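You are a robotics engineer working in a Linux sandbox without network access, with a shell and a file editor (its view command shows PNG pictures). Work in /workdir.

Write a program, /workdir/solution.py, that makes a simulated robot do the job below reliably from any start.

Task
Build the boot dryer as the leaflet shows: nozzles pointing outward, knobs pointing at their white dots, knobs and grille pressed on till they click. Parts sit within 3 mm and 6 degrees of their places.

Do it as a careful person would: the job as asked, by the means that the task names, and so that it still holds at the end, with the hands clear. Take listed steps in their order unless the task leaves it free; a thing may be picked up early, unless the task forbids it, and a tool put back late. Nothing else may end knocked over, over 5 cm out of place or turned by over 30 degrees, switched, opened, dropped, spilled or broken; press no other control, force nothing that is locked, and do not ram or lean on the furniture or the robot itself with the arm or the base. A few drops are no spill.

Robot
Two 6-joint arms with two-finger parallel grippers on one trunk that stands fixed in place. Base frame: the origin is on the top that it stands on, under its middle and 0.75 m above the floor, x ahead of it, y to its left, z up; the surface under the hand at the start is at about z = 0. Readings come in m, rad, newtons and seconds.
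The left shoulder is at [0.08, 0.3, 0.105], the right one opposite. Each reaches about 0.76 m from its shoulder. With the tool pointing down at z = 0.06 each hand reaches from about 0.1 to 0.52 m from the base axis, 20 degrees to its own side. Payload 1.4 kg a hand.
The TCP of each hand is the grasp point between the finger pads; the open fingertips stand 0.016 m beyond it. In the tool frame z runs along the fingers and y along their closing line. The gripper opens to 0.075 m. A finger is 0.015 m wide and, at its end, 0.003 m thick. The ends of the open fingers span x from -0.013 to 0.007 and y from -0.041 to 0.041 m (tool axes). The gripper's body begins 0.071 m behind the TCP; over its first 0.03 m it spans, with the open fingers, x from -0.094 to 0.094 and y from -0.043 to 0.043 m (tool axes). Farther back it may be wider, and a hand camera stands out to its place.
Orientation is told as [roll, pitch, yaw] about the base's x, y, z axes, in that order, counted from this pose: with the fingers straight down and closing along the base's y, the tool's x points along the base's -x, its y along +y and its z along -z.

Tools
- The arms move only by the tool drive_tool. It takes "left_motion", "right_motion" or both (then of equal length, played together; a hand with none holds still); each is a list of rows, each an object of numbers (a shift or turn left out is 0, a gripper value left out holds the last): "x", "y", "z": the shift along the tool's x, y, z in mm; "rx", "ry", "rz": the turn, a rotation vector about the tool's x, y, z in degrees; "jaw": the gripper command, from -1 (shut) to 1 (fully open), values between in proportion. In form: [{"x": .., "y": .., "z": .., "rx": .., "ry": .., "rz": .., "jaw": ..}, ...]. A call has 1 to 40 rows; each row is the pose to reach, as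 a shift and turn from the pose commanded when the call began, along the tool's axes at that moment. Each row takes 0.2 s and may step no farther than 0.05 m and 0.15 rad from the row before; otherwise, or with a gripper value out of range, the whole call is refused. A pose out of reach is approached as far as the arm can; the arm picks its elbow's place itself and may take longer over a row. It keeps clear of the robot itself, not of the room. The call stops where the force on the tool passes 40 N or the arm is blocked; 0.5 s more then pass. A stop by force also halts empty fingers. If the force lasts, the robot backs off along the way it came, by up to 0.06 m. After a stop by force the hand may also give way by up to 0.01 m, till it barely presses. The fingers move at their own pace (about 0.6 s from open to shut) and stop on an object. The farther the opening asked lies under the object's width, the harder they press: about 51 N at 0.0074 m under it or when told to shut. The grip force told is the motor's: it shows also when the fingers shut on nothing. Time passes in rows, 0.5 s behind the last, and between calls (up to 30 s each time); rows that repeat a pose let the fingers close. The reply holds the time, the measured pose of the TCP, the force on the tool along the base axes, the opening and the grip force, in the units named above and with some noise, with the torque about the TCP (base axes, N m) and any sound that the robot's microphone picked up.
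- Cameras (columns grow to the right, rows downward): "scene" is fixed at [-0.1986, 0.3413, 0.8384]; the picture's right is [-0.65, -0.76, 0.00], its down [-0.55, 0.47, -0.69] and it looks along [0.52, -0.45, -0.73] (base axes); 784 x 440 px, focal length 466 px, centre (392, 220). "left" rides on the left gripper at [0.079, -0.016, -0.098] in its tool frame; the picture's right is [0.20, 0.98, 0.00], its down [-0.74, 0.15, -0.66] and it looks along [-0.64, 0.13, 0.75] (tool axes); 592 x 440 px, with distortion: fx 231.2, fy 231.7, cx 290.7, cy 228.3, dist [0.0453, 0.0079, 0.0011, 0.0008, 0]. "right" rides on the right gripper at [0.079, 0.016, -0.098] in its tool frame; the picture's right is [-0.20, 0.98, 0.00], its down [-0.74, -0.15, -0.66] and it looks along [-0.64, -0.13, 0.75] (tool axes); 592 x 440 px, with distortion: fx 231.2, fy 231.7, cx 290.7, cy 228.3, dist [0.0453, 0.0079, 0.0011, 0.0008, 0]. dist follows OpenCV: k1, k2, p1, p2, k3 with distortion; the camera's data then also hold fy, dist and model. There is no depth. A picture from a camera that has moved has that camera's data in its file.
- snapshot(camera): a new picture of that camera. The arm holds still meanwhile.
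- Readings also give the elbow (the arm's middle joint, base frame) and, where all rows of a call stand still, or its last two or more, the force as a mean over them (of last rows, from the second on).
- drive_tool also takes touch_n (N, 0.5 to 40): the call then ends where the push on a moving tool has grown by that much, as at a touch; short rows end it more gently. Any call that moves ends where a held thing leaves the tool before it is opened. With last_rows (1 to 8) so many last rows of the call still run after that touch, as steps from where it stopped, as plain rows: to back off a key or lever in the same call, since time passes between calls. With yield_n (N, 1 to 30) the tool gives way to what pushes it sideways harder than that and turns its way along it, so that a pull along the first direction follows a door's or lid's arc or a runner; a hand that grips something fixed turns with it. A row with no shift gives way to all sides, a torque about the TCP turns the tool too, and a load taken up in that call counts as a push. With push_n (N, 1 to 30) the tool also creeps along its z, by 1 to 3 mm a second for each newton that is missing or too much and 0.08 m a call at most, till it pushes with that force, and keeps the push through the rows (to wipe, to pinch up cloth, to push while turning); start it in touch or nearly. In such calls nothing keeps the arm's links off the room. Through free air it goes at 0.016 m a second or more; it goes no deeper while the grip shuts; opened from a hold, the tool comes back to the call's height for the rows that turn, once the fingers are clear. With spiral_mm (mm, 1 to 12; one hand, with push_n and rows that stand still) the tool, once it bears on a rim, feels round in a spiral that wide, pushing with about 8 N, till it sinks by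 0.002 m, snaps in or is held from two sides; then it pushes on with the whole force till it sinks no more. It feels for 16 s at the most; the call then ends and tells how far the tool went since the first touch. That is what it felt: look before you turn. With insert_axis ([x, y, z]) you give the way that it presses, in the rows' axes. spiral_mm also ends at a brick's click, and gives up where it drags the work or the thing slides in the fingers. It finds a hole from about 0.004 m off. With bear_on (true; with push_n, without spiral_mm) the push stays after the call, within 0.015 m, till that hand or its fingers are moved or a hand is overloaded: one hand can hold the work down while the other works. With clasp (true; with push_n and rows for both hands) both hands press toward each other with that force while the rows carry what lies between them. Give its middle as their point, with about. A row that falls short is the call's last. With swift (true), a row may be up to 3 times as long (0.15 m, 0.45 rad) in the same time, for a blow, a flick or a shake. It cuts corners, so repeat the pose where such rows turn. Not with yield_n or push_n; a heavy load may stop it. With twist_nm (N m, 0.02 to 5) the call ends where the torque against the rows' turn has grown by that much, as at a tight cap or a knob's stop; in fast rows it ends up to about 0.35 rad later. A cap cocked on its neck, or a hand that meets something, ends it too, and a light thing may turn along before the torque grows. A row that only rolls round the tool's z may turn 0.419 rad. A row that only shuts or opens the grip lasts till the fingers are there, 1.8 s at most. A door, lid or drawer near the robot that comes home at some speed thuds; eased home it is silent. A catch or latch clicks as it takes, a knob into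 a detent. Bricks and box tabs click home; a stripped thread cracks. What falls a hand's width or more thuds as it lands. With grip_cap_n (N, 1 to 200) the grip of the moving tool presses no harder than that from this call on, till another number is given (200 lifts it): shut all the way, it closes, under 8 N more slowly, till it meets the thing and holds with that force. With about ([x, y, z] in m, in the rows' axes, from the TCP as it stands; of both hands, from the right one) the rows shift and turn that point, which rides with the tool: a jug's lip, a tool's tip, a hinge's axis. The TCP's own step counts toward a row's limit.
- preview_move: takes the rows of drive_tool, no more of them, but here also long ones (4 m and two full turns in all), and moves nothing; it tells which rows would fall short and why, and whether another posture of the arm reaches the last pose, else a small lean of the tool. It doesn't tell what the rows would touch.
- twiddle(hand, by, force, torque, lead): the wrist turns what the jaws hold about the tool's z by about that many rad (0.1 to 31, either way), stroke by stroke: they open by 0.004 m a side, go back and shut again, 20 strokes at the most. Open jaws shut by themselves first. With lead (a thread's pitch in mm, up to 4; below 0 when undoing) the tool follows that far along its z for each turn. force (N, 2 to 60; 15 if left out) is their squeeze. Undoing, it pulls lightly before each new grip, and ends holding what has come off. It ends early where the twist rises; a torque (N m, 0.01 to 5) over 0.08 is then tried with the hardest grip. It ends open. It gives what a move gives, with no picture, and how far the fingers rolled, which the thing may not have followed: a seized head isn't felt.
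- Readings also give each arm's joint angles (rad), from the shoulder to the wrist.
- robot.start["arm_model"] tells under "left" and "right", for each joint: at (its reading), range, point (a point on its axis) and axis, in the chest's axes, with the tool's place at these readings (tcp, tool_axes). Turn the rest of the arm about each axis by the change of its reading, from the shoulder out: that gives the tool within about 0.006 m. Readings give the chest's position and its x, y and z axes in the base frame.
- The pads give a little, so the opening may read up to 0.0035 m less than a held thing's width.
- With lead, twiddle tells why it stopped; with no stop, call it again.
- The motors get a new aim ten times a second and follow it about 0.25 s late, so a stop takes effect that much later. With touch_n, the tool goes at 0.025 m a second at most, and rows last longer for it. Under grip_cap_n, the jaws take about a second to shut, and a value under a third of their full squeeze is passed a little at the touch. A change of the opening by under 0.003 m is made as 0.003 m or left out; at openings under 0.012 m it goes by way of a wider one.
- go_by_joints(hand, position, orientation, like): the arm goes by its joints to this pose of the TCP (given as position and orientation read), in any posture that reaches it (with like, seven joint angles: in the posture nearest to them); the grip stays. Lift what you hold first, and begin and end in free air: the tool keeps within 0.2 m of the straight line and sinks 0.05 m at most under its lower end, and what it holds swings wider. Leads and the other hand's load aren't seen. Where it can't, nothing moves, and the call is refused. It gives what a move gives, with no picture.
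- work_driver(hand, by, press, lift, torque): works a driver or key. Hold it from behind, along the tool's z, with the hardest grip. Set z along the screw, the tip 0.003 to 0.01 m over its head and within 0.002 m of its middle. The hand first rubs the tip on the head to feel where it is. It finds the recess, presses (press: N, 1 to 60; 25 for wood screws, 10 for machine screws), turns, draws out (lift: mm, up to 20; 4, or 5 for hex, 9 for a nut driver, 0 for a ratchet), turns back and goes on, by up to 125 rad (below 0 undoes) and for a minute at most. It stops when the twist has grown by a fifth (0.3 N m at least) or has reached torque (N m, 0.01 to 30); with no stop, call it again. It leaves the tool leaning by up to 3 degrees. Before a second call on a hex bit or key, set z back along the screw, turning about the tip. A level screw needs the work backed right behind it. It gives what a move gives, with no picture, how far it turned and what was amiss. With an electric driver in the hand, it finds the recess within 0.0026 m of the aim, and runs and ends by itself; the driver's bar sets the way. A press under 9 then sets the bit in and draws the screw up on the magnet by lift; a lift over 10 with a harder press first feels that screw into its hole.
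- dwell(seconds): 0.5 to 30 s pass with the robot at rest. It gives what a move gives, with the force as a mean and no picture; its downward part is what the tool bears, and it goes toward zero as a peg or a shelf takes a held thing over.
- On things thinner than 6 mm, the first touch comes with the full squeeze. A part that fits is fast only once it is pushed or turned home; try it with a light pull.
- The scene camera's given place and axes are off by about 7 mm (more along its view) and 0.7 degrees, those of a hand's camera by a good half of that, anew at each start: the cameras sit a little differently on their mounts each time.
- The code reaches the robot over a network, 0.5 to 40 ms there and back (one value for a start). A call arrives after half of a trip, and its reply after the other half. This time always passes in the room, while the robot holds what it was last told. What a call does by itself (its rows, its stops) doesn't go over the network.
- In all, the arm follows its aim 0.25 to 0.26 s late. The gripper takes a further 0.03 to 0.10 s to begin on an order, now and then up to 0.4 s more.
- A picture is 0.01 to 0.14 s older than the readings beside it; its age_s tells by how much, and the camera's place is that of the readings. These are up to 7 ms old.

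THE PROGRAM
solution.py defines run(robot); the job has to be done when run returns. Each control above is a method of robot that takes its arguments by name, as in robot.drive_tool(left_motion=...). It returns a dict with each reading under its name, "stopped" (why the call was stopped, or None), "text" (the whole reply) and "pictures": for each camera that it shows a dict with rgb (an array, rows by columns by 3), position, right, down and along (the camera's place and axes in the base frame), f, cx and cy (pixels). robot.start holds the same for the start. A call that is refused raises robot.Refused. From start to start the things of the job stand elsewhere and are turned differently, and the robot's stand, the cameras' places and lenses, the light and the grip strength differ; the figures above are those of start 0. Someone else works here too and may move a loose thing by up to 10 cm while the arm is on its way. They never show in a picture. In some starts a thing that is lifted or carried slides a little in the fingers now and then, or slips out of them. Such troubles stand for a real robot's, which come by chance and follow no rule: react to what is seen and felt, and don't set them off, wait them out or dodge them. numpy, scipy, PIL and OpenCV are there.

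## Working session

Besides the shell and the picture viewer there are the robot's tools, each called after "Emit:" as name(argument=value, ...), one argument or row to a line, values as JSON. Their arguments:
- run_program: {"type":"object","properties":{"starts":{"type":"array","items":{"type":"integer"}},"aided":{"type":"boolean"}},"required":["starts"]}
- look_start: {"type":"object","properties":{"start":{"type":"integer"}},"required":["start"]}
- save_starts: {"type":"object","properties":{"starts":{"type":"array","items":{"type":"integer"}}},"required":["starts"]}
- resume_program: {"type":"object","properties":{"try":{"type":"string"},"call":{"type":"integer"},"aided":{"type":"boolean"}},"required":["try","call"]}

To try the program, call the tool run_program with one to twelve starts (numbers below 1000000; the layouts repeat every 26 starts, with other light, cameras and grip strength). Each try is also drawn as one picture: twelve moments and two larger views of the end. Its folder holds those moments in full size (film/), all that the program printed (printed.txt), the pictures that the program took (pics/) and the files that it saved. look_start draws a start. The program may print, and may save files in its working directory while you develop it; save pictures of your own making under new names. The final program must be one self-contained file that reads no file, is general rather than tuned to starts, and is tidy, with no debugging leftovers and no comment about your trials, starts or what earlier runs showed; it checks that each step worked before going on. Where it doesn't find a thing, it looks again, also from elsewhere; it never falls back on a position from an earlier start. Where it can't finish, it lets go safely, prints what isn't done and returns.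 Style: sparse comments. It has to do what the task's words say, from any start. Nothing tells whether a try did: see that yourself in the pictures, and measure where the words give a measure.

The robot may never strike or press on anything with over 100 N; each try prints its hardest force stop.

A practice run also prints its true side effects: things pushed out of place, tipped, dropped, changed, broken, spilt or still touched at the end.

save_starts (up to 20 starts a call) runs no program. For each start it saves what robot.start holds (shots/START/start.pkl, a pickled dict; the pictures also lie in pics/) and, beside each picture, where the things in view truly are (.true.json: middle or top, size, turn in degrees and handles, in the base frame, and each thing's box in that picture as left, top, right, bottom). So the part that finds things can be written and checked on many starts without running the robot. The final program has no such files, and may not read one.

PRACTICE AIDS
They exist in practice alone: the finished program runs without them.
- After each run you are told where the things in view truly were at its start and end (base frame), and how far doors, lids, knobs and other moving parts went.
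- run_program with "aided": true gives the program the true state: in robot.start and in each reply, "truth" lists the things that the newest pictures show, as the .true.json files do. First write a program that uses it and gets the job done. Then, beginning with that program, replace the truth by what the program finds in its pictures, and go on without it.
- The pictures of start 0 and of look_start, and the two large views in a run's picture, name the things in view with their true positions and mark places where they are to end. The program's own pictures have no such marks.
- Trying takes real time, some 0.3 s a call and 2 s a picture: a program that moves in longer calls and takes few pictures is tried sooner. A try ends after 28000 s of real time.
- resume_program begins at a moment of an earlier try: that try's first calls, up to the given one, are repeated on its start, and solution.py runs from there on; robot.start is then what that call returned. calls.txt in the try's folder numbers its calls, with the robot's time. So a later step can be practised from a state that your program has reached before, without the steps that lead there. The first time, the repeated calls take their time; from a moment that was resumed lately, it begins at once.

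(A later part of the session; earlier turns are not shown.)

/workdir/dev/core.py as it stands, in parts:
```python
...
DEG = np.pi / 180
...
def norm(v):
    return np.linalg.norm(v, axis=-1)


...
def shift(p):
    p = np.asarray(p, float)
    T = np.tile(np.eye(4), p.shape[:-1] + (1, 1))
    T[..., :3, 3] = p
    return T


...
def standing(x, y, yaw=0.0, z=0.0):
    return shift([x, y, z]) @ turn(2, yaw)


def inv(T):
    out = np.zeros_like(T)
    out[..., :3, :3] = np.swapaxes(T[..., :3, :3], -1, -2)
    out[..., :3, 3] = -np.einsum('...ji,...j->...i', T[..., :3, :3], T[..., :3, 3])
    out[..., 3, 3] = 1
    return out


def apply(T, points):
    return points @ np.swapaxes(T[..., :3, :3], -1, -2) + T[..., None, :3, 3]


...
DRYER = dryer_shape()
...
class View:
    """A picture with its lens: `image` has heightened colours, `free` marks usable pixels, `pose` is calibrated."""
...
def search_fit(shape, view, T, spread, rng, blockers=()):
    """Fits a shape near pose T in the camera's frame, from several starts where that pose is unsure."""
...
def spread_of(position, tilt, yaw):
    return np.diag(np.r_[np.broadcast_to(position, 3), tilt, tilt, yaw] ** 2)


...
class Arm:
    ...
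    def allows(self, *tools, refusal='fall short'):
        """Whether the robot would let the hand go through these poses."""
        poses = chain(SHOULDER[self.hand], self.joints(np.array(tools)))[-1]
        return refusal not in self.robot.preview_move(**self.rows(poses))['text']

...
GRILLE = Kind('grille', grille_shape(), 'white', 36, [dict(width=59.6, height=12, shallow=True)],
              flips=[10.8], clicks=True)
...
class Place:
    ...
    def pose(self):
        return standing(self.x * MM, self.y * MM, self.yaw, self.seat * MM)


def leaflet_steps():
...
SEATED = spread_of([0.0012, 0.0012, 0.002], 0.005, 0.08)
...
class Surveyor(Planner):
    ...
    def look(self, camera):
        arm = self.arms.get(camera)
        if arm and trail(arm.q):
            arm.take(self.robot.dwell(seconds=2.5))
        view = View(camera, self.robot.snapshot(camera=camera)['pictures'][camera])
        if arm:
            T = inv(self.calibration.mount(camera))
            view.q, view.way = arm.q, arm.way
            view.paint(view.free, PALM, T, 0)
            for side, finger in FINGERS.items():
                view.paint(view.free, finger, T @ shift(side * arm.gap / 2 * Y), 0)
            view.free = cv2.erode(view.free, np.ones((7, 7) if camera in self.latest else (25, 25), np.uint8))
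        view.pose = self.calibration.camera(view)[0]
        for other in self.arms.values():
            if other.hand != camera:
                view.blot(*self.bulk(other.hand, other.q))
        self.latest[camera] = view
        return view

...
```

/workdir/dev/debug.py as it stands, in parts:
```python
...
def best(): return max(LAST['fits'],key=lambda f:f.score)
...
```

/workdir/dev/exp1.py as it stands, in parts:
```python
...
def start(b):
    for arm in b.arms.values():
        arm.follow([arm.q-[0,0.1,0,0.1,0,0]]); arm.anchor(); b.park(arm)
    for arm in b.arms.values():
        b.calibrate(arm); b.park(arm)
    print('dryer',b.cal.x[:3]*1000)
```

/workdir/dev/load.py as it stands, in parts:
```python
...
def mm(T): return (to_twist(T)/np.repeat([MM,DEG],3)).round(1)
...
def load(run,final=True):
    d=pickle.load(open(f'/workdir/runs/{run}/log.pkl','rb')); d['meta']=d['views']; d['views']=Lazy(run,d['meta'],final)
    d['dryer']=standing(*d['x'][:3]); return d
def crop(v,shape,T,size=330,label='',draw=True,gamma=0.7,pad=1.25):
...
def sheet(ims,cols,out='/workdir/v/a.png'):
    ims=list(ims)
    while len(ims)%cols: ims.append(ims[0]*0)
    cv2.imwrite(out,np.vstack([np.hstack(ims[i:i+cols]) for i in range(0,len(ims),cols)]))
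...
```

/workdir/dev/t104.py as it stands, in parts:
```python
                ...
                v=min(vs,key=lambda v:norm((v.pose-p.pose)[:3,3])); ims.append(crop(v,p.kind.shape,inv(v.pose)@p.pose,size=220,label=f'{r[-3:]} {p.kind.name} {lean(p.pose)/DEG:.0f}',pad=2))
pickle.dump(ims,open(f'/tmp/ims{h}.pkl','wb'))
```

Emit:
run_program(
  starts=[256,257,258,259,260,261,262,263,264,265],
)

```text
start 256: the program ran to its end; ended at 1122 s after 799 calls; force stops 0; side effects: none; picture: runs/046_start256/film.png
truly, at the start (base frame, m): boot dryer base middle [0.311, -0.104, 0.042], turned -92.0 degrees; dryer air filter middle [0.098, -0.167, 0.014], turned -173.0 degrees; cedar scent block middle [0.342, -0.412, 0.023], turned 24.0 degrees; drip cup middle [0.234, 0.147, 0.007], turned 107.0 degrees; shoe nozzle middle [0.427, 0.133, 0.04], turned -161.0 degrees; drip cup middle [0.576, -0.513, 0.007], turned 93.0 degrees; long air tube middle [0.558, -0.409, 0.048], turned -164.0 degrees; shoe nozzle middle [0.428, -0.435, 0.04], turned 10.0 degrees; drip cup middle [0.607, 0.322, 0.007], turned 159.0 degrees; long air tube middle [0.328, 0.318, 0.048], turned -17.0 degrees; short extension tube middle [0.345, 0.183, 0.036], turned 105.0 degrees; boot nozzle middle [0.235, 0.34, 0.048], turned 90.0 degrees; drip cup middle [0.13, -0.471, 0.007], turned -75.0 degrees; long air tube middle [0.407, -0.509, 0.048], turned 156.0 degrees; short extension tube middle [0.318, -0.503, 0.036], turned -102.0 degrees; boot nozzle middle [0.274, -0.594, 0.048], turned -110.0 degrees
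truly, at the end (base frame, m): boot dryer base middle [0.311, -0.104, 0.042], turned -92.0 degrees; cedar scent block middle [0.408, -0.107, 0.051], turned 87.0 degrees; drip cup middle [0.246, -0.017, 0.057], turned 106.0 degrees; long air tube middle [0.381, -0.021, 0.111], turned 16.0 degrees; shoe nozzle middle [0.239, -0.197, 0.179], turned -92.0 degrees; drip cup middle [0.377, -0.191, 0.057], turned 89.0 degrees; long air tube middle [0.24, -0.187, 0.111], turned -166.0 degrees; shoe nozzle middle [0.245, -0.007, 0.179], turned 88.0 degrees; drip cup middle [0.381, -0.021, 0.057], turned 156.0 degrees; long air tube middle [0.245, -0.017, 0.111], turned -99.0 degrees; short extension tube middle [0.381, -0.021, 0.175], turned 43.0 degrees; boot nozzle middle [0.381, -0.007, 0.238], turned 88.0 degrees; drip cup middle [0.24, -0.188, 0.057], turned -47.0 degrees; long air tube middle [0.377, -0.191, 0.111], turned 150.0 degrees; short extension tube middle [0.376, -0.191, 0.175], turned -144.0 degrees; boot nozzle middle [0.375, -0.205, 0.238], turned -92.0 degrees

start 257: the program ran to its end; ended at 1221 s after 872 calls; force stops 0; side effects: none; picture: runs/046_start257/film.png
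truly, at the start (base frame, m): boot dryer base middle [0.32, -0.135, 0.042], turned -91.0 degrees; dryer air filter middle [0.184, 0.206, 0.014], turned -100.0 degrees; cedar scent block middle [0.414, -0.402, 0.023], turned -156.0 degrees; drip cup middle [0.1, 0.115, 0.007], turned -75.0 degrees; long air tube middle [0.399, 0.146, 0.048], turned 82.0 degrees; shoe nozzle middle [0.361, 0.236, 0.04], turned 157.0 degrees; drip cup middle [0.134, -0.166, 0.007], turned 170.0 degrees; long air tube middle [0.396, -0.516, 0.048], turned 44.0 degrees; shoe nozzle middle [0.317, -0.462, 0.04], turned -3.0 degrees; drip cup middle [0.197, 0.342, 0.007], turned 68.0 degrees; long air tube middle [0.455, 0.304, 0.048], turned -45.0 degrees; short extension tube middle [0.287, 0.376, 0.036], turned 128.0 degrees; boot nozzle middle [0.561, 0.151, 0.048], turned 127.0 degrees; drip cup middle [0.091, -0.475, 0.007], turned 40.0 degrees; long air tube middle [0.424, -0.346, 0.048], turned -134.0 degrees; short extension tube middle [0.504, -0.466, 0.036], turned -51.0 degrees
truly, at the end (base frame, m): boot dryer base middle [0.32, -0.135, 0.042], turned -91.0 degrees; cedar scent block middle [0.417, -0.136, 0.051], turned -91.0 degrees; drip cup middle [0.251, -0.219, 0.057], turned -76.0 degrees; long air tube middle [0.39, -0.05, 0.111], turned 29.0 degrees; shoe nozzle middle [0.251, -0.23, 0.179], turned -90.0 degrees; drip cup middle [0.389, -0.051, 0.057], turned 170.0 degrees; long air tube middle [0.387, -0.221, 0.111], turned 51.0 degrees; shoe nozzle middle [0.253, -0.038, 0.179], turned 90.0 degrees; drip cup middle [0.254, -0.049, 0.057], turned -163.0 degrees; long air tube middle [0.253, -0.049, 0.111], turned -137.0 degrees; short extension tube middle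 [0.389, -0.05, 0.175], turned 18.0 degrees; boot nozzle middle [0.389, -0.036, 0.238], turned 89.0 degrees; drip cup middle [0.387, -0.221, 0.057], turned 69.0 degrees; long air tube middle [0.251, -0.219, 0.111], turned -124.0 degrees; short extension tube middle [0.387, -0.22, 0.175], turned -58.0 degrees; boot nozzle middle [0.387, -0.234, 0.238], turned -90.0 degrees

start 258: the program ran to its end; ended at 1209 s after 1430 calls; force stops 0; side effects: none; picture: runs/046_start258/film.png
truly, at the start (base frame, m): boot dryer base middle [0.298, -0.086, 0.042], turned -87.0 degrees; dryer air filter middle [0.18, 0.332, 0.014], turned -67.0 degrees; cedar scent block middle [0.388, -0.287, 0.023], turned 15.0 degrees; long air tube middle [0.244, 0.13, 0.048], turned 101.0 degrees; shoe nozzle middle [0.345, 0.188, 0.04], turned 3.0 degrees; drip cup middle [0.057, -0.436, 0.007], turned -118.0 degrees; long air tube middle [0.31, -0.471, 0.048], turned -79.0 degrees; shoe nozzle middle [0.353, -0.371, 0.04], turned -90.0 degrees; drip cup middle [0.316, 0.353, 0.007], turned 109.0 degrees; long air tube middle [0.445, 0.289, 0.048], turned -137.0 degrees; short extension tube middle [0.469, 0.136, 0.036], turned -106.0 degrees; boot nozzle middle [0.168, 0.115, 0.048], turned 88.0 degrees; drip cup middle [0.434, -0.386, 0.007], turned 121.0 degrees; long air tube middle [0.472, -0.125, 0.048], turned -165.0 degrees; short extension tube middle [0.58, -0.491, 0.036], turned -157.0 degrees; boot nozzle middle [0.416, -0.538, 0.048], turned -67.0 degrees
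truly, at the end (base frame, m): boot dryer base middle [0.298, -0.086, 0.042], turned -87.0 degrees; long air tube middle [0.226, -0.003, 0.111], turned 24.0 degrees; shoe nozzle middle [0.235, -0.184, 0.179], turned -85.0 degrees; drip cup middle [0.233, -0.174, 0.057], turned -66.0 degrees; long air tube middle [0.37, -0.168, 0.111], turned -84.0 degrees; shoe nozzle middle [0.226, 0.007, 0.179], turned 92.0 degrees; drip cup middle [0.226, -0.003, 0.057], turned 112.0 degrees; boot nozzle middle [0.371, -0.183, 0.238], turned -86.0 degrees; drip cup middle [0.369, -0.168, 0.057], turned 123.0 degrees; long air tube middle [0.234, -0.174, 0.111], turned -154.0 degrees; short extension tube middle [0.37, -0.168, 0.175], turned 156.0 degrees; boot nozzle middle [0.362, 0.017, 0.238], turned 93.0 degrees; dryer intake grille middle [0.328, -0.084, 0.061], turned -80.0 degrees; dryer timer knob middle [0.206, -0.09, 0.059], turned -87.0 degrees; dryer heat knob middle [0.26, -0.087, 0.059], turned -84.0 degrees; small spray bottle trigger middle [0.39, 0.579, 0.18], turned to -0.0 degrees (shut 0.0, open 20.0)
truly, parts that move: small spray bottle trigger turns from 0 (shut) to 20 (open) degrees: -0 at the start, -0 to -0 on the way, -0 at the end

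start 259: the program ran to its end; ended at 1233 s after 879 calls; force stops 0; side effects: none; picture: runs/046_start259/film.png
truly, at the start (base frame, m): boot dryer base middle [0.284, -0.079, 0.042], turned -87.0 degrees; dryer air filter middle [0.435, 0.108, 0.014], turned 0.0 degrees; cedar scent block middle [0.154, -0.257, 0.023], turned 12.0 degrees; drip cup middle [0.11, 0.13, 0.007], turned 42.0 degrees; long air tube middle [0.585, 0.259, 0.048], turned -137.0 degrees; shoe nozzle middle [0.404, 0.189, 0.04], turned 74.0 degrees; drip cup middle [0.124, -0.481, 0.007], turned -88.0 degrees; long air tube middle [0.368, -0.406, 0.048], turned 144.0 degrees; shoe nozzle middle [0.488, -0.358, 0.04], turned -44.0 degrees; drip cup middle [0.177, 0.258, 0.007], turned -121.0 degrees; long air tube middle [0.29, 0.323, 0.048], turned -83.0 degrees; short extension tube middle [0.471, 0.404, 0.036], turned 29.0 degrees; boot nozzle middle [0.408, 0.3, 0.048], turned -98.0 degrees; drip cup middle [0.448, -0.542, 0.007], turned 25.0 degrees; long air tube middle [0.38, -0.304, 0.048], turned -45.0 degrees; short extension tube middle [0.341, -0.554, 0.036], turned 35.0 degrees
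truly, at the end (base frame, m): boot dryer base middle [0.284, -0.079, 0.042], turned -87.0 degrees; cedar scent block middle [0.381, -0.074, 0.051], turned 92.0 degrees; drip cup middle [0.211, 0.001, 0.057], turned 45.0 degrees; long air tube middle [0.347, 0.009, 0.111], turned -135.0 degrees; shoe nozzle middle [0.22, -0.178, 0.179], turned -87.0 degrees; drip cup middle [0.356, -0.161, 0.057], turned -85.0 degrees; long air tube middle [0.357, -0.161, 0.111], turned 139.0 degrees; shoe nozzle middle [0.211, 0.013, 0.179], turned 92.0 degrees; drip cup middle [0.347, 0.01, 0.057], turned -88.0 degrees; long air tube middle [0.211, 0.002, 0.111], turned 160.0 degrees; short extension tube middle [0.347, 0.01, 0.175], turned -18.0 degrees; boot nozzle middle [0.346, 0.024, 0.238], turned 93.0 degrees; drip cup middle [0.22, -0.168, 0.057], turned 28.0 degrees; long air tube middle [0.22, -0.168, 0.111], turned -32.0 degrees; short extension tube middle [0.357, -0.161, 0.175], turned 114.0 degrees; boot nozzle middle [0.358, -0.176, 0.238], turned -86.0 degrees

start 260: the program ran to its end; ended at 1304 s after 1607 calls; force stops 0; side effects: none; picture: runs/046_start260/film.png
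truly, at the start (base frame, m): boot dryer base middle [0.357, -0.229, 0.042], turned -88.0 degrees; dryer air filter middle [0.121, 0.026, 0.014], turned -130.0 degrees; cedar scent block middle [0.129, -0.259, 0.023], turned 92.0 degrees; drip cup middle [0.208, 0.218, 0.007], turned -92.0 degrees; long air tube middle [0.432, 0.205, 0.048], turned -117.0 degrees; shoe nozzle middle [0.421, -0.013, 0.04], turned 80.0 degrees; drip cup middle [0.269, -0.651, 0.007], turned 60.0 degrees; long air tube middle [0.409, -0.466, 0.048], turned -68.0 degrees; shoe nozzle middle [0.484, -0.498, 0.04], turned 174.0 degrees; drip cup middle [0.524, 0.064, 0.007], turned 167.0 degrees; long air tube middle [0.34, 0.131, 0.048], turned 154.0 degrees; short extension tube middle [0.572, 0.217, 0.036], turned -88.0 degrees; boot nozzle middle [0.244, 0.109, 0.048], turned -22.0 degrees; drip cup middle [0.09, -0.469, 0.007], turned -89.0 degrees; long air tube middle [0.567, -0.523, 0.048], turned -8.0 degrees; short extension tube middle [0.362, -0.571, 0.036], turned -125.0 degrees
truly, at the end (base frame, m): boot dryer base middle [0.357, -0.229, 0.042], turned -88.0 degrees; cedar scent block middle [0.454, -0.227, 0.051], turned -88.0 degrees; drip cup middle [0.423, -0.143, 0.057], turned -90.0 degrees; long air tube middle [0.287, -0.147, 0.111], turned 155.0 degrees; shoe nozzle middle [0.287, -0.136, 0.179], turned 91.0 degrees; drip cup middle [0.428, -0.312, 0.057], turned 112.0 degrees; long air tube middle [0.428, -0.312, 0.111], turned -60.0 degrees; shoe nozzle middle [0.292, -0.327, 0.179], turned -89.0 degrees; drip cup middle [0.287, -0.147, 0.057], turned 92.0 degrees; long air tube middle [0.423, -0.143, 0.111], turned 156.0 degrees; short extension tube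 middle [0.422, -0.142, 0.175], turned -135.0 degrees; boot nozzle middle [0.428, -0.327, 0.238], turned -88.0 degrees; drip cup middle [0.291, -0.317, 0.057], turned -87.0 degrees; long air tube middle [0.292, -0.316, 0.111], turned 4.0 degrees; short extension tube middle [0.428, -0.313, 0.175], turned -162.0 degrees; boot nozzle middle [0.421, -0.128, 0.238], turned 93.0 degrees

start 261: the program ran to its end; ended at 1263 s after 877 calls; force stops 0; side effects: none; picture: runs/046_start261/film.png
truly, at the start (base frame, m): boot dryer base middle [0.334, -0.008, 0.042], turned -90.0 degrees; dryer air filter middle [0.262, 0.3, 0.014], turned -107.0 degrees; cedar scent block middle [0.075, -0.157, 0.023], turned -24.0 degrees; drip cup middle [0.163, 0.492, 0.007], turned -160.0 degrees; long air tube middle [0.205, 0.376, 0.048], turned 133.0 degrees; shoe nozzle middle [0.401, 0.206, 0.04], turned -50.0 degrees; drip cup middle [0.52, -0.288, 0.007], turned 162.0 degrees; shoe nozzle middle [0.333, -0.247, 0.04], turned 6.0 degrees; drip cup middle [0.026, 0.157, 0.007], turned 143.0 degrees; long air tube middle [0.53, 0.368, 0.048], turned -32.0 degrees; short extension tube middle [0.362, 0.404, 0.036], turned -73.0 degrees; boot nozzle middle [0.444, 0.342, 0.048], turned 144.0 degrees; drip cup middle [0.404, -0.522, 0.007], turned -23.0 degrees; long air tube middle [0.458, -0.37, 0.048], turned -91.0 degrees; short extension tube middle [0.38, -0.344, 0.036], turned 168.0 degrees; boot nozzle middle [0.314, -0.377, 0.048], turned -93.0 degrees
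truly, at the end (base frame, m): boot dryer base middle [0.334, -0.008, 0.042], turned -90.0 degrees; cedar scent block middle [0.43, -0.007, 0.051], turned -89.0 degrees; drip cup middle [0.266, 0.077, 0.057], turned -160.0 degrees; long air tube middle [0.401, 0.078, 0.111], turned 34.0 degrees; shoe nozzle middle [0.266, -0.104, 0.179], turned -89.0 degrees; drip cup middle [0.266, -0.094, 0.057], turned 162.0 degrees; long air tube middle [0.266, -0.093, 0.111], turned -102.0 degrees; shoe nozzle middle [0.265, 0.088, 0.179], turned 89.0 degrees; drip cup middle [0.401, 0.078, 0.057], turned -166.0 degrees; long air tube middle [0.265, 0.077, 0.111], turned -32.0 degrees; short extension tube middle [0.401, 0.078, 0.175], turned -59.0 degrees; boot nozzle middle [0.402, -0.106, 0.238], turned -90.0 degrees; drip cup middle [0.402, -0.093, 0.057], turned -133.0 degrees; long air tube middle [0.403, -0.092, 0.111], turned -93.0 degrees; short extension tube middle [0.402, -0.092, 0.175], turned -177.0 degrees; boot nozzle middle [0.4, 0.091, 0.238], turned 92.0 degrees
truly, parts that move: small spray bottle trigger turns from 0 (shut) to 20 (open) degrees: -0 at the start, -0 to -0 on the way, -0 at the end

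start 262: the program ran to its end; ended at 1318 s after 1738 calls; force stops 0; side effects: none; picture: runs/046_start262/film.png
truly, at the start (base frame, m): boot dryer base middle [0.296, 0.05, 0.042], turned -89.0 degrees; dryer air filter middle [0.159, 0.329, 0.014], turned -90.0 degrees; cedar scent block middle [0.104, -0.173, 0.023], turned -80.0 degrees; drip cup middle [0.478, 0.534, 0.007], turned 2.0 degrees; long air tube middle [0.427, 0.367, 0.048], turned 64.0 degrees; shoe nozzle middle [0.35, 0.427, 0.04], turned -9.0 degrees; drip cup middle [0.15, -0.295, 0.007], turned 89.0 degrees; long air tube middle [0.422, -0.398, 0.048], turned 127.0 degrees; shoe nozzle middle [0.397, -0.144, 0.04], turned -57.0 degrees; drip cup middle [0.077, 0.553, 0.007], turned -93.0 degrees; long air tube middle [0.41, 0.292, 0.048], turned 167.0 degrees; short extension tube middle [0.315, 0.529, 0.036], turned -167.0 degrees; boot nozzle middle [0.195, 0.421, 0.048], turned 25.0 degrees; drip cup middle [0.192, -0.39, 0.007], turned -28.0 degrees; long air tube middle [0.325, -0.201, 0.048], turned 98.0 degrees; short extension tube middle [0.306, -0.269, 0.036], turned 18.0 degrees
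truly, at the end (base frame, m): boot dryer base middle [0.296, 0.05, 0.042], turned -89.0 degrees; cedar scent block middle [0.393, 0.052, 0.051], turned 91.0 degrees; drip cup middle [0.229, -0.035, 0.057], turned 133.0 degrees; long air tube middle [0.226, 0.135, 0.111], turned 65.0 degrees; shoe nozzle middle [0.227, 0.145, 0.179], turned 90.0 degrees; drip cup middle [0.363, 0.137, 0.057], turned 92.0 degrees; long air tube middle [0.229, -0.036, 0.111], turned 128.0 degrees; shoe nozzle middle [0.23, -0.046, 0.179], turned -89.0 degrees; drip cup middle [0.226, 0.135, 0.057], turned -12.0 degrees; long air tube middle [0.362, 0.136, 0.111], turned 42.0 degrees; short extension tube middle [0.362, 0.136, 0.175], turned 156.0 degrees; boot nozzle middle [0.362, 0.15, 0.238], turned 90.0 degrees; short extension tube middle [0.365, -0.034, 0.175], turned 58.0 degrees; boot nozzle middle [0.365, -0.049, 0.238], turned -90.0 degrees; dryer intake grille middle [0.326, 0.051, 0.061], turned 70.0 degrees; dryer timer knob middle [0.204, 0.049, 0.059], turned -91.0 degrees

start 263: the program ran to its end; ended at 1178 s after 863 calls; force stops 0; side effects: none; picture: runs/046_start263/film.png
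truly, at the start (base frame, m): boot dryer base middle [0.314, 0.008, 0.042], turned -87.0 degrees; cedar scent block middle [0.31, -0.208, 0.023], turned -169.0 degrees; drip cup middle [0.217, 0.286, 0.007], turned 22.0 degrees; long air tube middle [0.06, 0.101, 0.048], turned 37.0 degrees; shoe nozzle middle [0.401, 0.267, 0.04], turned 15.0 degrees; drip cup middle [0.375, -0.391, 0.007], turned 166.0 degrees; long air tube middle [0.502, -0.278, 0.048], turned -167.0 degrees; shoe nozzle middle [0.438, -0.234, 0.04], turned 94.0 degrees; drip cup middle [0.37, 0.464, 0.007], turned 115.0 degrees; long air tube middle [0.505, 0.249, 0.048], turned 57.0 degrees; short extension tube middle [0.244, 0.377, 0.036], turned -96.0 degrees; boot nozzle middle [0.365, 0.361, 0.048], turned -74.0 degrees; drip cup middle [0.091, 0.003, 0.007], turned -93.0 degrees; long air tube middle [0.268, -0.355, 0.048], turned 75.0 degrees; short extension tube middle [0.367, -0.493, 0.036], turned 48.0 degrees; boot nozzle middle [0.473, -0.354, 0.048], turned 69.0 degrees
truly, at the end (base frame, m): boot dryer base middle [0.314, 0.008, 0.042], turned -87.0 degrees; cedar scent block middle [0.411, 0.012, 0.051], turned -88.0 degrees; drip cup middle [0.25, -0.08, 0.057], turned 125.0 degrees; long air tube middle [0.242, 0.09, 0.111], turned -51.0 degrees; shoe nozzle middle [0.25, -0.09, 0.179], turned -88.0 degrees; drip cup middle [0.386, -0.074, 0.057], turned -171.0 degrees; long air tube middle [0.25, -0.08, 0.111], turned -166.0 degrees; shoe nozzle middle [0.241, 0.101, 0.179], turned 93.0 degrees; drip cup middle [0.243, 0.09, 0.057], turned 118.0 degrees; long air tube middle [0.378, 0.097, 0.111], turned 64.0 degrees; short extension tube middle [0.378, 0.097,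 0.175], turned 179.0 degrees; boot nozzle middle [0.378, 0.11, 0.238], turned 90.0 degrees; drip cup middle [0.378, 0.097, 0.057], turned -50.0 degrees; long air tube middle [0.386, -0.073, 0.111], turned 79.0 degrees; short extension tube middle [0.386, -0.073, 0.175], turned 129.0 degrees; boot nozzle middle [0.386, -0.086, 0.238], turned -87.0 degrees

start 264: the program ran to its end; ended at 1215 s after 1093 calls; force stops 0; side effects: none; picture: runs/046_start264/film.png
truly, at the start (base frame, m): boot dryer base middle [0.288, 0.003, 0.042], turned -97.0 degrees; dryer air filter middle [0.014, 0.141, 0.014], turned -180.0 degrees; cedar scent block middle [0.461, -0.097, 0.023], turned -166.0 degrees; drip cup middle [0.203, 0.386, 0.007], turned -177.0 degrees; long air tube middle [0.474, 0.034, 0.048], turned -127.0 degrees; shoe nozzle middle [0.403, 0.207, 0.04], turned 0.0 degrees; long air tube middle [0.407, -0.214, 0.048], turned -119.0 degrees; shoe nozzle middle [0.355, -0.388, 0.04], turned -126.0 degrees; drip cup middle [0.356, 0.483, 0.007], turned 55.0 degrees; long air tube middle [0.525, 0.256, 0.048], turned 139.0 degrees; short extension tube middle [0.185, 0.299, 0.036], turned 93.0 degrees; boot nozzle middle [0.334, 0.317, 0.048], turned 179.0 degrees; drip cup middle [0.249, -0.452, 0.007], turned -58.0 degrees; long air tube middle [0.473, -0.291, 0.048], turned 87.0 degrees; short extension tube middle [0.456, -0.432, 0.036], turned 81.0 degrees; boot nozzle middle [0.376, -0.488, 0.048], turned -154.0 degrees
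truly, at the end (base frame, m): boot dryer base middle [0.288, 0.003, 0.042], turned -97.0 degrees; cedar scent block middle [0.384, -0.009, 0.051], turned -97.0 degrees; drip cup middle [0.366, 0.08, 0.057], turned 136.0 degrees; long air tube middle [0.231, 0.096, 0.111], turned -134.0 degrees; shoe nozzle middle [0.209, -0.083, 0.179], turned -97.0 degrees; drip cup middle [0.21, -0.073, 0.057], turned 178.0 degrees; long air tube middle [0.21, -0.073, 0.111], turned -107.0 degrees; shoe nozzle middle [0.232, 0.107, 0.179], turned 83.0 degrees; drip cup middle [0.231, 0.096, 0.057], turned 48.0 degrees; long air tube middle [0.366, 0.079, 0.111], turned 22.0 degrees; short extension tube middle [0.366, 0.08, 0.175], turned -45.0 degrees; boot nozzle middle [0.343, -0.104, 0.238], turned -97.0 degrees; drip cup middle [0.345, -0.09, 0.057], turned 25.0 degrees; long air tube middle [0.345, -0.09, 0.111], turned 119.0 degrees; short extension tube middle [0.345, -0.089, 0.175], turned -157.0 degrees; boot nozzle middle [0.367, 0.094, 0.238], turned 83.0 degrees

start 265: the program ran to its end; ended at 1264 s after 847 calls; force stops 0; side effects: none; picture: runs/046_start265/film.png
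truly, at the start (base frame, m): boot dryer base middle [0.304, 0.098, 0.042], turned -95.0 degrees; dryer air filter middle [0.105, 0.46, 0.014], turned -174.0 degrees; cedar scent block middle [0.367, -0.396, 0.023], turned 8.0 degrees; drip cup middle [0.407, 0.32, 0.007], turned -62.0 degrees; long air tube middle [0.485, 0.294, 0.048], turned -90.0 degrees; shoe nozzle middle [0.325, 0.436, 0.04], turned -106.0 degrees; drip cup middle [0.158, -0.189, 0.007], turned -63.0 degrees; long air tube middle [0.48, 0.048, 0.048], turned 35.0 degrees; shoe nozzle middle [0.254, -0.095, 0.04], turned 6.0 degrees; drip cup middle [0.38, 0.541, 0.007], turned -3.0 degrees; long air tube middle [0.208, 0.388, 0.048], turned -136.0 degrees; short extension tube middle [0.554, 0.347, 0.036], turned -79.0 degrees; boot nozzle middle [0.491, 0.459, 0.048], turned -168.0 degrees; drip cup middle [0.446, -0.199, 0.007], turned 93.0 degrees; long air tube middle [0.48, 0.117, 0.048], turned 117.0 degrees; short extension tube middle [0.355, -0.34, 0.036], turned -70.0 degrees
truly, at the end (base frame, m): boot dryer base middle [0.304, 0.098, 0.042], turned -95.0 degrees; cedar scent block middle [0.401, 0.09, 0.051], turned 85.0 degrees; drip cup middle [0.378, 0.178, 0.057], turned 64.0 degrees; long air tube middle [0.243, 0.189, 0.111], turned 135.0 degrees; shoe nozzle middle [0.243, 0.2, 0.179], turned 85.0 degrees; drip cup middle [0.365, 0.008, 0.057], turned 123.0 degrees; long air tube middle [0.365, 0.008, 0.111], turned 20.0 degrees; shoe nozzle middle [0.228, 0.008, 0.179], turned -95.0 degrees; drip cup middle [0.242, 0.189, 0.057], turned -7.0 degrees; long air tube middle [0.379, 0.178, 0.111], turned 93.0 degrees; short extension tube middle [0.378, 0.179, 0.175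], turned -116.0 degrees; boot nozzle middle [0.363, -0.006, 0.238], turned -95.0 degrees; drip cup middle [0.229, 0.018, 0.057], turned -92.0 degrees; long air tube middle [0.229, 0.019, 0.111], turned -48.0 degrees; short extension tube middle [0.365, 0.008, 0.175], turned -75.0 degrees; boot nozzle middle [0.379, 0.193, 0.238], turned 86.0 degrees
truly, parts that move: small spray bottle trigger turns from 0 (shut) to 20 (open) degrees: -0 at the start, -0 to -0 on the way, -0 at the end
```

```bash
cd /workdir; wc -c runs/046_*/printed.txt; ls runs/046_start256; ls runs/046_start256/pics | tail -8; ls runs/046_start256/pics | wc -l; head -3 runs/046_start256/calls.txt; grep -il "snap\b" runs/046_start256/* 2>/dev/null; cat runs/046_start256/pics/$(ls runs/046_start256/pics | grep json | tail -1) | head -c 700
```

```text
0 runs/046_start256/printed.txt
0 runs/046_start257/printed.txt
0 runs/046_start258/printed.txt
0 runs/046_start259/printed.txt
0 runs/046_start260/printed.txt
0 runs/046_start261/printed.txt
0 runs/046_start262/printed.txt
0 runs/046_start263/printed.txt
0 runs/046_start264/printed.txt
0 runs/046_start265/printed.txt
0 total
calls.txt
film
film.png
pics
printed.txt
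solution.py
835_right.json
835_right.png
838_right.json
838_right.png
843_right.json
843_right.png
846_right.json
846_right.png
324
1 0.8 s go_by_joints
2 2.1 s drive_tool
3 2.8 s go_by_joints
runs/046_start256/solution.py
{"position": [0.1602, -0.3377, 0.2409], "right": [-0.8265, 0.5574, 0.0785], "down": [0.1816, 0.132, 0.9745], "along": [0.5328, 0.8197, -0.2103], "f": 231.2, "cx": 290.7, "cy": 228.3, "fy": 231.7, "dist": [0.0453, 0.0079, 0.0011, 0.0008, 0], "model": "radial", "age_s": 0.019}
```

View /workdir/runs/046_start258/film.png

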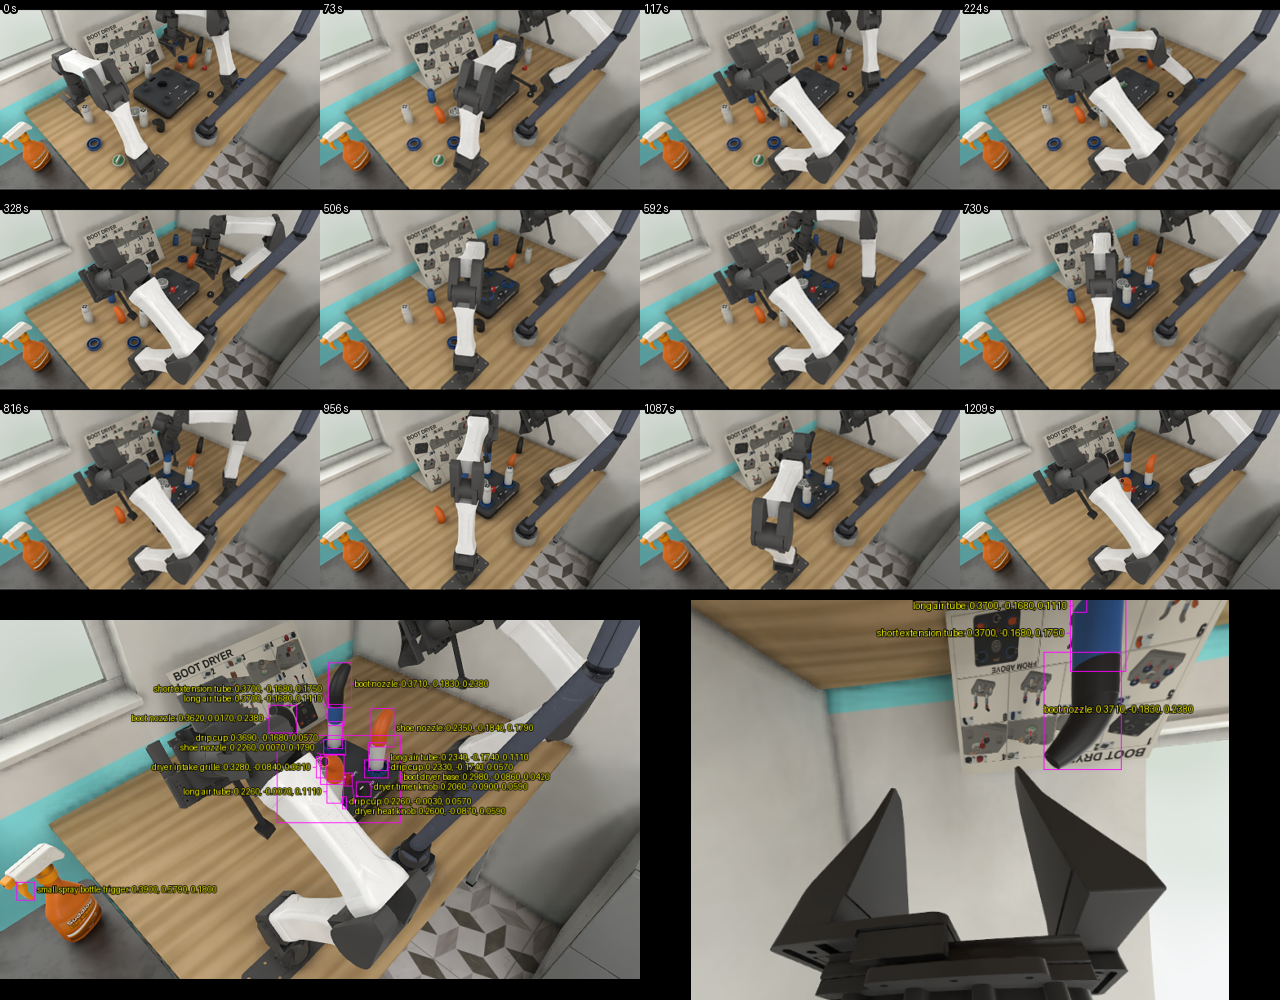

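```bash
cd /workdir/dev; cat > t111.py <<'EOF'
from load import *
import sys,os,re
TR={256:(.311,-.104,-92),257:(.32,-.135,-91),258:(.298,-.086,-87),259:(.284,-.079,-87),260:(.357,-.229,-88),261:(.334,-.008,-90),262:(.296,.05,-89),263:(.314,.008,-87),264:(.288,.003,-97),265:(.304,.098,-95)}
h=int(sys.argv[1]); rng=np.random.default_rng(0); steps=leaflet_steps(); ims={}
for st in list(TR)[h::2]:
    run=f'/workdir/runs/046_start{st}'; files=sorted(glob.glob(run+'/pics/*.png'),key=lambda f:(int(os.path.basename(f).split('_')[0]),f))
    files=[f for f in files if not os.path.basename(f).startswith('000_')]
    calls=[l.split() for l in open(run+'/calls.txt')]; snaps=[c for c in calls if c[3]=='snapshot']
    seq=[]; it=iter(files)
    for c in calls:
        if c[3]=='snapshot': f=next(it,None); seq.append(('S' if f and 'scene' in f else 'h',float(c[1]),f))
        elif c[3]=='preview_move': seq.append(('p',float(c[1]),None))
    txt=''.join(x[0] for x in seq); first=txt.index('hp')
    print(st,len(files),len(snaps),'searches at',[(seq[m.start()][1],len(m.group())) for m in re.finditer('Sp*hhh+',txt) if m.start()>first],flush=True)
    x,y,yaw=TR[st]; D=standing(x,y,(yaw+90)*DEG); hand=[s for s in seq if s[0]=='h' and s[2]]
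    def view(f):
        j=json.load(open(f[:-3]+'json')); j['rgb']=cv2.imread(f)[...,::-1].copy(); return View('left' if 'left' in f else 'right',j)
    def rank(point,lo,hi):
        out=[]
        for _,t,f in hand:
            if lo<t<hi:
                j=json.load(open(f[:-3]+'json')); d=point-np.array(j['position']); R=np.array([j['right'],j['down'],j['along']]); c=R@d
                if c[2]>0 and abs(c[0]/c[2])<0.9 and -0.8<c[1]/c[2]<0.1: out.append((norm(d)*norm(d)/max(-d[2],1e-3),t,f))
        return sorted(out)
    scenes=[s[1] for s in seq[first:] if s[0]=='S']; res=[]
    pt=apply(D,np.array([[-0.045,0,0.06]]))[0]; best=None
    for _,t,f in rank(pt,scenes[7],scenes[7]+250)[:7]:
        v=view(f); fd=search_fit(DRYER,v,inv(v.pose)@D,spread_of(0.012,0.04,0.04),rng)
        fs=[search_fit(p.kind.shape,v,fd.pose@p.pose(),SEATED,rng) for p in steps[1]+steps[2]]
        sc=min(x.share for x in fs)+fd.share
        if best is None or sc>best[0]: best=(sc,t,v,fd,fs)
    sc,t,v,fd,fs=best
    print('   t',t,'dryer',round(fd.share,2),[(p.kind.name[:5],round(x.share,2),mm(inv(fd.pose@p.pose())@x.pose)[[0,1,2,5]].tolist()) for p,x in zip(steps[1]+steps[2],fs)],flush=True)
    ims[st]=crop(v,GRILLE.shape,fd.pose@shift([-0.035,0,0.05]),size=256,label=str(st),draw=False,pad=2.6)
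    _,t,f=rank(apply(D,np.array([[0.03,0,0.06]]))[0],scenes[0],scenes[3])[0]
pickle.dump(ims,open(f'/tmp/ims{h}.pkl','wb'))
EOF
export OMP_NUM_THREADS=1; time (python3 t111.py 0 > /tmp/o0.txt 2>&1 & python3 t111.py 1 > /tmp/o1.txt 2>&1; wait); cat /tmp/o0.txt /tmp/o1.txt; python3 -c "
from load import *
a=pickle.load(open('/tmp/ims0.pkl','rb')); a.update(pickle.load(open('/tmp/ims1.pkl','rb')))
sheet([a[k] for k in sorted(a)],5)"
```

```text
256 159 159 searches at []
   t 664.4 dryer 0.21 [('grill', np.float64(0.87), [1.3, -4.7, -2.6, 0.0]), ('heat ', np.float64(0.84), [-1.6, -1.5, -0.4, -0.4]), ('timer', np.float64(0.41), [-0.5, -1.9, -0.3, 1.4])]
258 171 171 searches at [(1032.2, 5)]
   t 520.7 dryer 0.43 [('grill', np.float64(0.93), [0.0, 0.1, -0.2, -0.0]), ('heat ', np.float64(0.76), [0.2, 0.4, 0.8, 2.7]), ('timer', np.float64(0.47), [-1.0, 0.2, -1.1, -1.2])]
260 187 187 searches at []
   t 550.2 dryer 0.45 [('grill', np.float64(0.62), [0.3, -0.7, -0.5, -0.0]), ('heat ', np.float64(0.87), [-0.1, 0.3, 0.2, 0.4]), ('timer', np.float64(0.56), [0.4, 0.2, -0.1, 1.9])]
262 186 186 searches at []
   t 524.6 dryer 0.51 [('grill', np.float64(0.94), [-0.2, -0.2, -0.9, 0.0]), ('heat ', np.float64(0.85), [-0.1, 0.4, -0.0, 1.9]), ('timer', np.float64(0.28), [0.4, -0.1, 0.1, 1.0])]
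264 168 168 searches at []
   t 616.4 dryer 0.4 [('grill', np.float64(0.66), [0.2, 0.5, -0.6, 0.0]), ('heat ', np.float64(0.85), [0.3, 0.3, 0.0, -3.0]), ('timer', np.float64(0.61), [-0.4, 0.4, 0.6, 0.7])]
257 175 175 searches at []
   t 612.6 dryer 0.39 [('grill', np.float64(0.85), [0.9, 0.7, -1.1, 0.0]), ('heat ', np.float64(0.85), [0.4, 0.3, 0.2, -1.2]), ('timer', np.float64(0.55), [-0.3, 0.5, 0.9, 0.0])]
259 178 178 searches at []
   t 683.2 dryer 0.3 [('grill', np.float64(0.56), [0.6, 0.5, -0.8, 0.0]), ('heat ', np.float64(0.82), [0.3, 0.3, 0.3, -1.0]), ('timer', np.float64(0.59), [-0.3, 0.3, 0.4, -3.0])]
261 170 170 searches at []
   t 658.6 dryer 0.3 [('grill', np.float64(0.94), [0.6, -0.4, -1.2, 0.0]), ('heat ', np.float64(0.84), [0.0, 0.4, 0.6, 1.0]), ('timer', np.float64(0.36), [0.0, -0.6, -0.0, -1.2])]
263 170 170 searches at []
   t 525.4 dryer 0.53 [('grill', np.float64(0.93), [-0.2, -0.2, 0.1, -0.0]), ('heat ', np.float64(0.66), [-0.1, 0.0, 1.2, 0.0]), ('timer', np.float64(0.31), [0.0, 0.0, 0.1, -0.0])]
265 166 166 searches at []
   t 580.7 dryer 0.27 [('grill', np.float64(0.76), [2.1, 1.1, 3.5, -0.0]), ('heat ', np.float64(0.76), [-1.7, -1.9, 5.6, 0.1]), ('timer', np.float64(0.64), [-1.4, -0.7, 3.0, -0.5])]
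real	0m15.755s
user	0m28.447s
sys	0m1.290s
```

View /workdir/v/a.png

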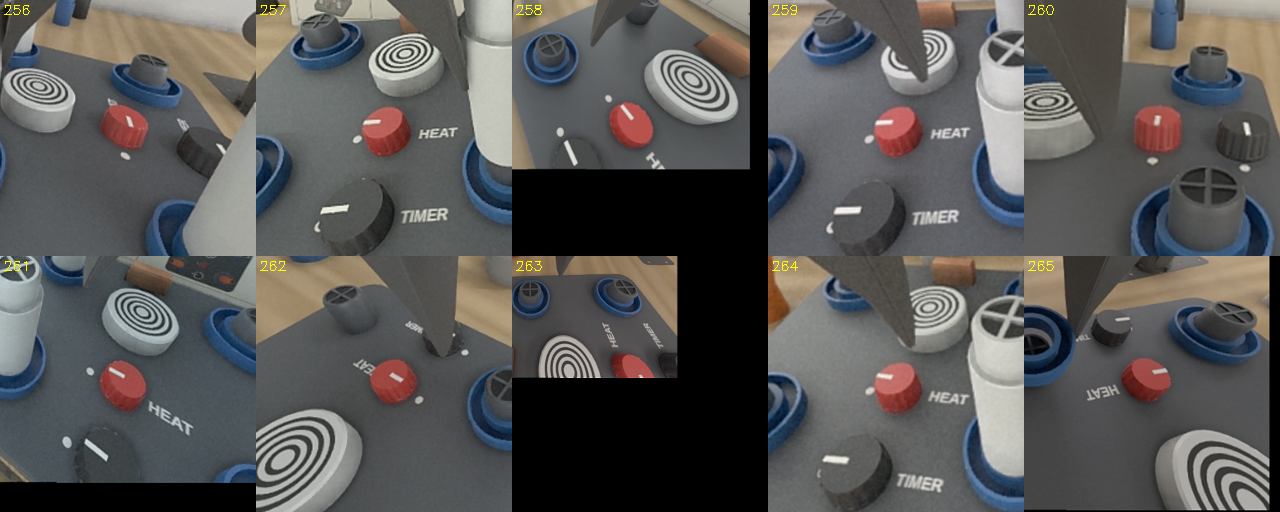

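```bash
cd /workdir/dev; cat > t112.py <<'EOF'
from load import *
import sys,os,re
TR={256:(.311,-.104,-92),257:(.32,-.135,-91),258:(.298,-.086,-87),259:(.284,-.079,-87),260:(.357,-.229,-88),261:(.334,-.008,-90),262:(.296,.05,-89),263:(.314,.008,-87),264:(.288,.003,-97),265:(.304,.098,-95)}
rng=np.random.default_rng(0); steps=leaflet_steps(); ims=[]; extra=[]
def view(f):
    j=json.load(open(f[:-3]+'json')); j['rgb']=cv2.imread(f)[...,::-1].copy(); return View('left' if 'left' in f else 'right',j)
for st in TR:
    run=f'/workdir/runs/046_start{st}'; files=sorted(glob.glob(run+'/pics/*.png'),key=lambda f:(int(os.path.basename(f).split('_')[0]),f))
    files=[f for f in files if not os.path.basename(f).startswith('000_')]
    ts=[float(l.split()[1]) for l in open(run+'/calls.txt') if 'snapshot' in l]; seq=list(zip(ts,files))
    x,y,yaw=TR[st]; D=standing(x,y,(yaw+90)*DEG); scenes=[t for t,f in seq if 'scene' in f][2:]
    def rank(point,lo,hi):
        out=[]
        for t,f in seq:
            if lo<t<hi and 'scene' not in f:
                j=json.load(open(f[:-3]+'json')); d=point-np.array(j['position']); c=np.array([j['right'],j['down'],j['along']])@d
                if c[2]>0 and abs(c[0]/c[2])<0.7 and -0.6<c[1]/c[2]<0.3: out.append((norm(d)*norm(d)/max(-d[2],1e-3),t,f))
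        return sorted(out)
    def best(places,point,lo,hi,n):
        out=[]
        for _,t,f in rank(apply(D,np.array([point]))[0],lo,hi)[:n]:
            v=view(f); fd=max((search_fit(DRYER,v,inv(v.pose)@D,spread_of(0.014,0.05,0.05),rng) for _ in range(2)),key=lambda f:f.score)
            fs=[search_fit(p.kind.shape,v,fd.pose@p.pose(),SEATED,rng,[(DRYER,fd.pose)]) for p in places]
            out.append((min(x.share for x in fs)+2*fd.share,t,v,fd,fs))
        sc,t,v,fd,fs=max(out,key=lambda o:o[0])
        print(st,'t',t,'dryer',round(fd.share,2),[(p.kind.name[:5],round(float(x.share),2),mm(inv(fd.pose@p.pose())@x.pose)[[0,1,2,5]].tolist()) for p,x in zip(places,fs)],flush=True)
        return v,fd
    v,fd=best(steps[0][1:],[0.03,0,0.06],scenes[1],scenes[4],12)
    ims.append(crop(v,GRILLE.shape,fd.pose@shift([0.05,0,0.05]),size=256,label=str(st),draw=False,pad=1.9))
    if st in (256,263,265):
        v,fd=best(steps[1]+steps[2],[-0.045,0,0.06],scenes[5],scenes[5]+350,22); extra.append(crop(v,GRILLE.shape,fd.pose@shift([-0.035,0,0.05]),size=256,label=str(st),draw=False,pad=2.6))
    if st==258: S=[cv2.resize(cv2.imread(f)[::(1 if 'scene' in f else -1),::(1 if 'scene' in f else -1)],(256,256)) for t,f in seq if 1000<t<1075]
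sheet(ims+extra+[extra[0]*0]*2+S[:10],5)
EOF
time python3 t112.py
```

```text
256 t 213.9 dryer 0.43 [('filte', 0.77, [0.3, 0.7, 0.5, -0.9])]
256 t 445.5 dryer 0.41 [('grill', 0.95, [0.1, 0.1, -0.1, -0.0]), ('heat ', 0.64, [-0.1, 0.1, 0.1, 2.6]), ('timer', 0.5, [0.1, 0.3, 0.2, 0.9])]
257 t 235.4 dryer 0.56 [('filte', 0.74, [0.5, -0.5, 0.6, -0.1])]
258 t 210.5 dryer 0.45 [('filte', 0.71, [0.5, 0.5, 0.7, -0.2])]
259 t 249.6 dryer 0.48 [('filte', 0.82, [0.4, 0.6, 0.3, -0.2])]
260 t 271.1 dryer 0.51 [('filte', 0.68, [0.2, -0.2, 0.1, 0.4])]
261 t 230.3 dryer 0.5 [('filte', 0.77, [0.6, 0.3, -0.1, -0.1])]
262 t 290.7 dryer 0.49 [('filte', 0.78, [0.7, 0.3, -0.2, -0.5])]
263 t 211.4 dryer 0.45 [('filte', 0.77, [0.6, -0.4, 0.6, -0.3])]
263 t 396.8 dryer 0.37 [('grill', 0.93, [-0.2, -0.1, 0.5, -0.0]), ('heat ', 0.82, [0.1, 0.7, 1.6, 2.5]), ('timer', 0.47, [-0.1, -0.3, -0.6, -2.8])]
264 t 211.5 dryer 0.46 [('filte', 0.77, [0.3, -0.8, -0.4, -0.0])]
265 t 364.6 dryer 0.56 [('filte', 0.71, [2.3, -2.1, 3.2, 0.2])]
265 t 596.6 dryer 0.49 [('grill', 0.91, [-0.2, -0.5, -0.3, -0.0]), ('heat ', 0.78, [-0.5, 0.3, 0.6, -1.0]), ('timer', 0.62, [1.0, 0.7, -0.8, -2.0])]
real	1m6.611s
user	1m6.106s
sys	0m1.691s
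```

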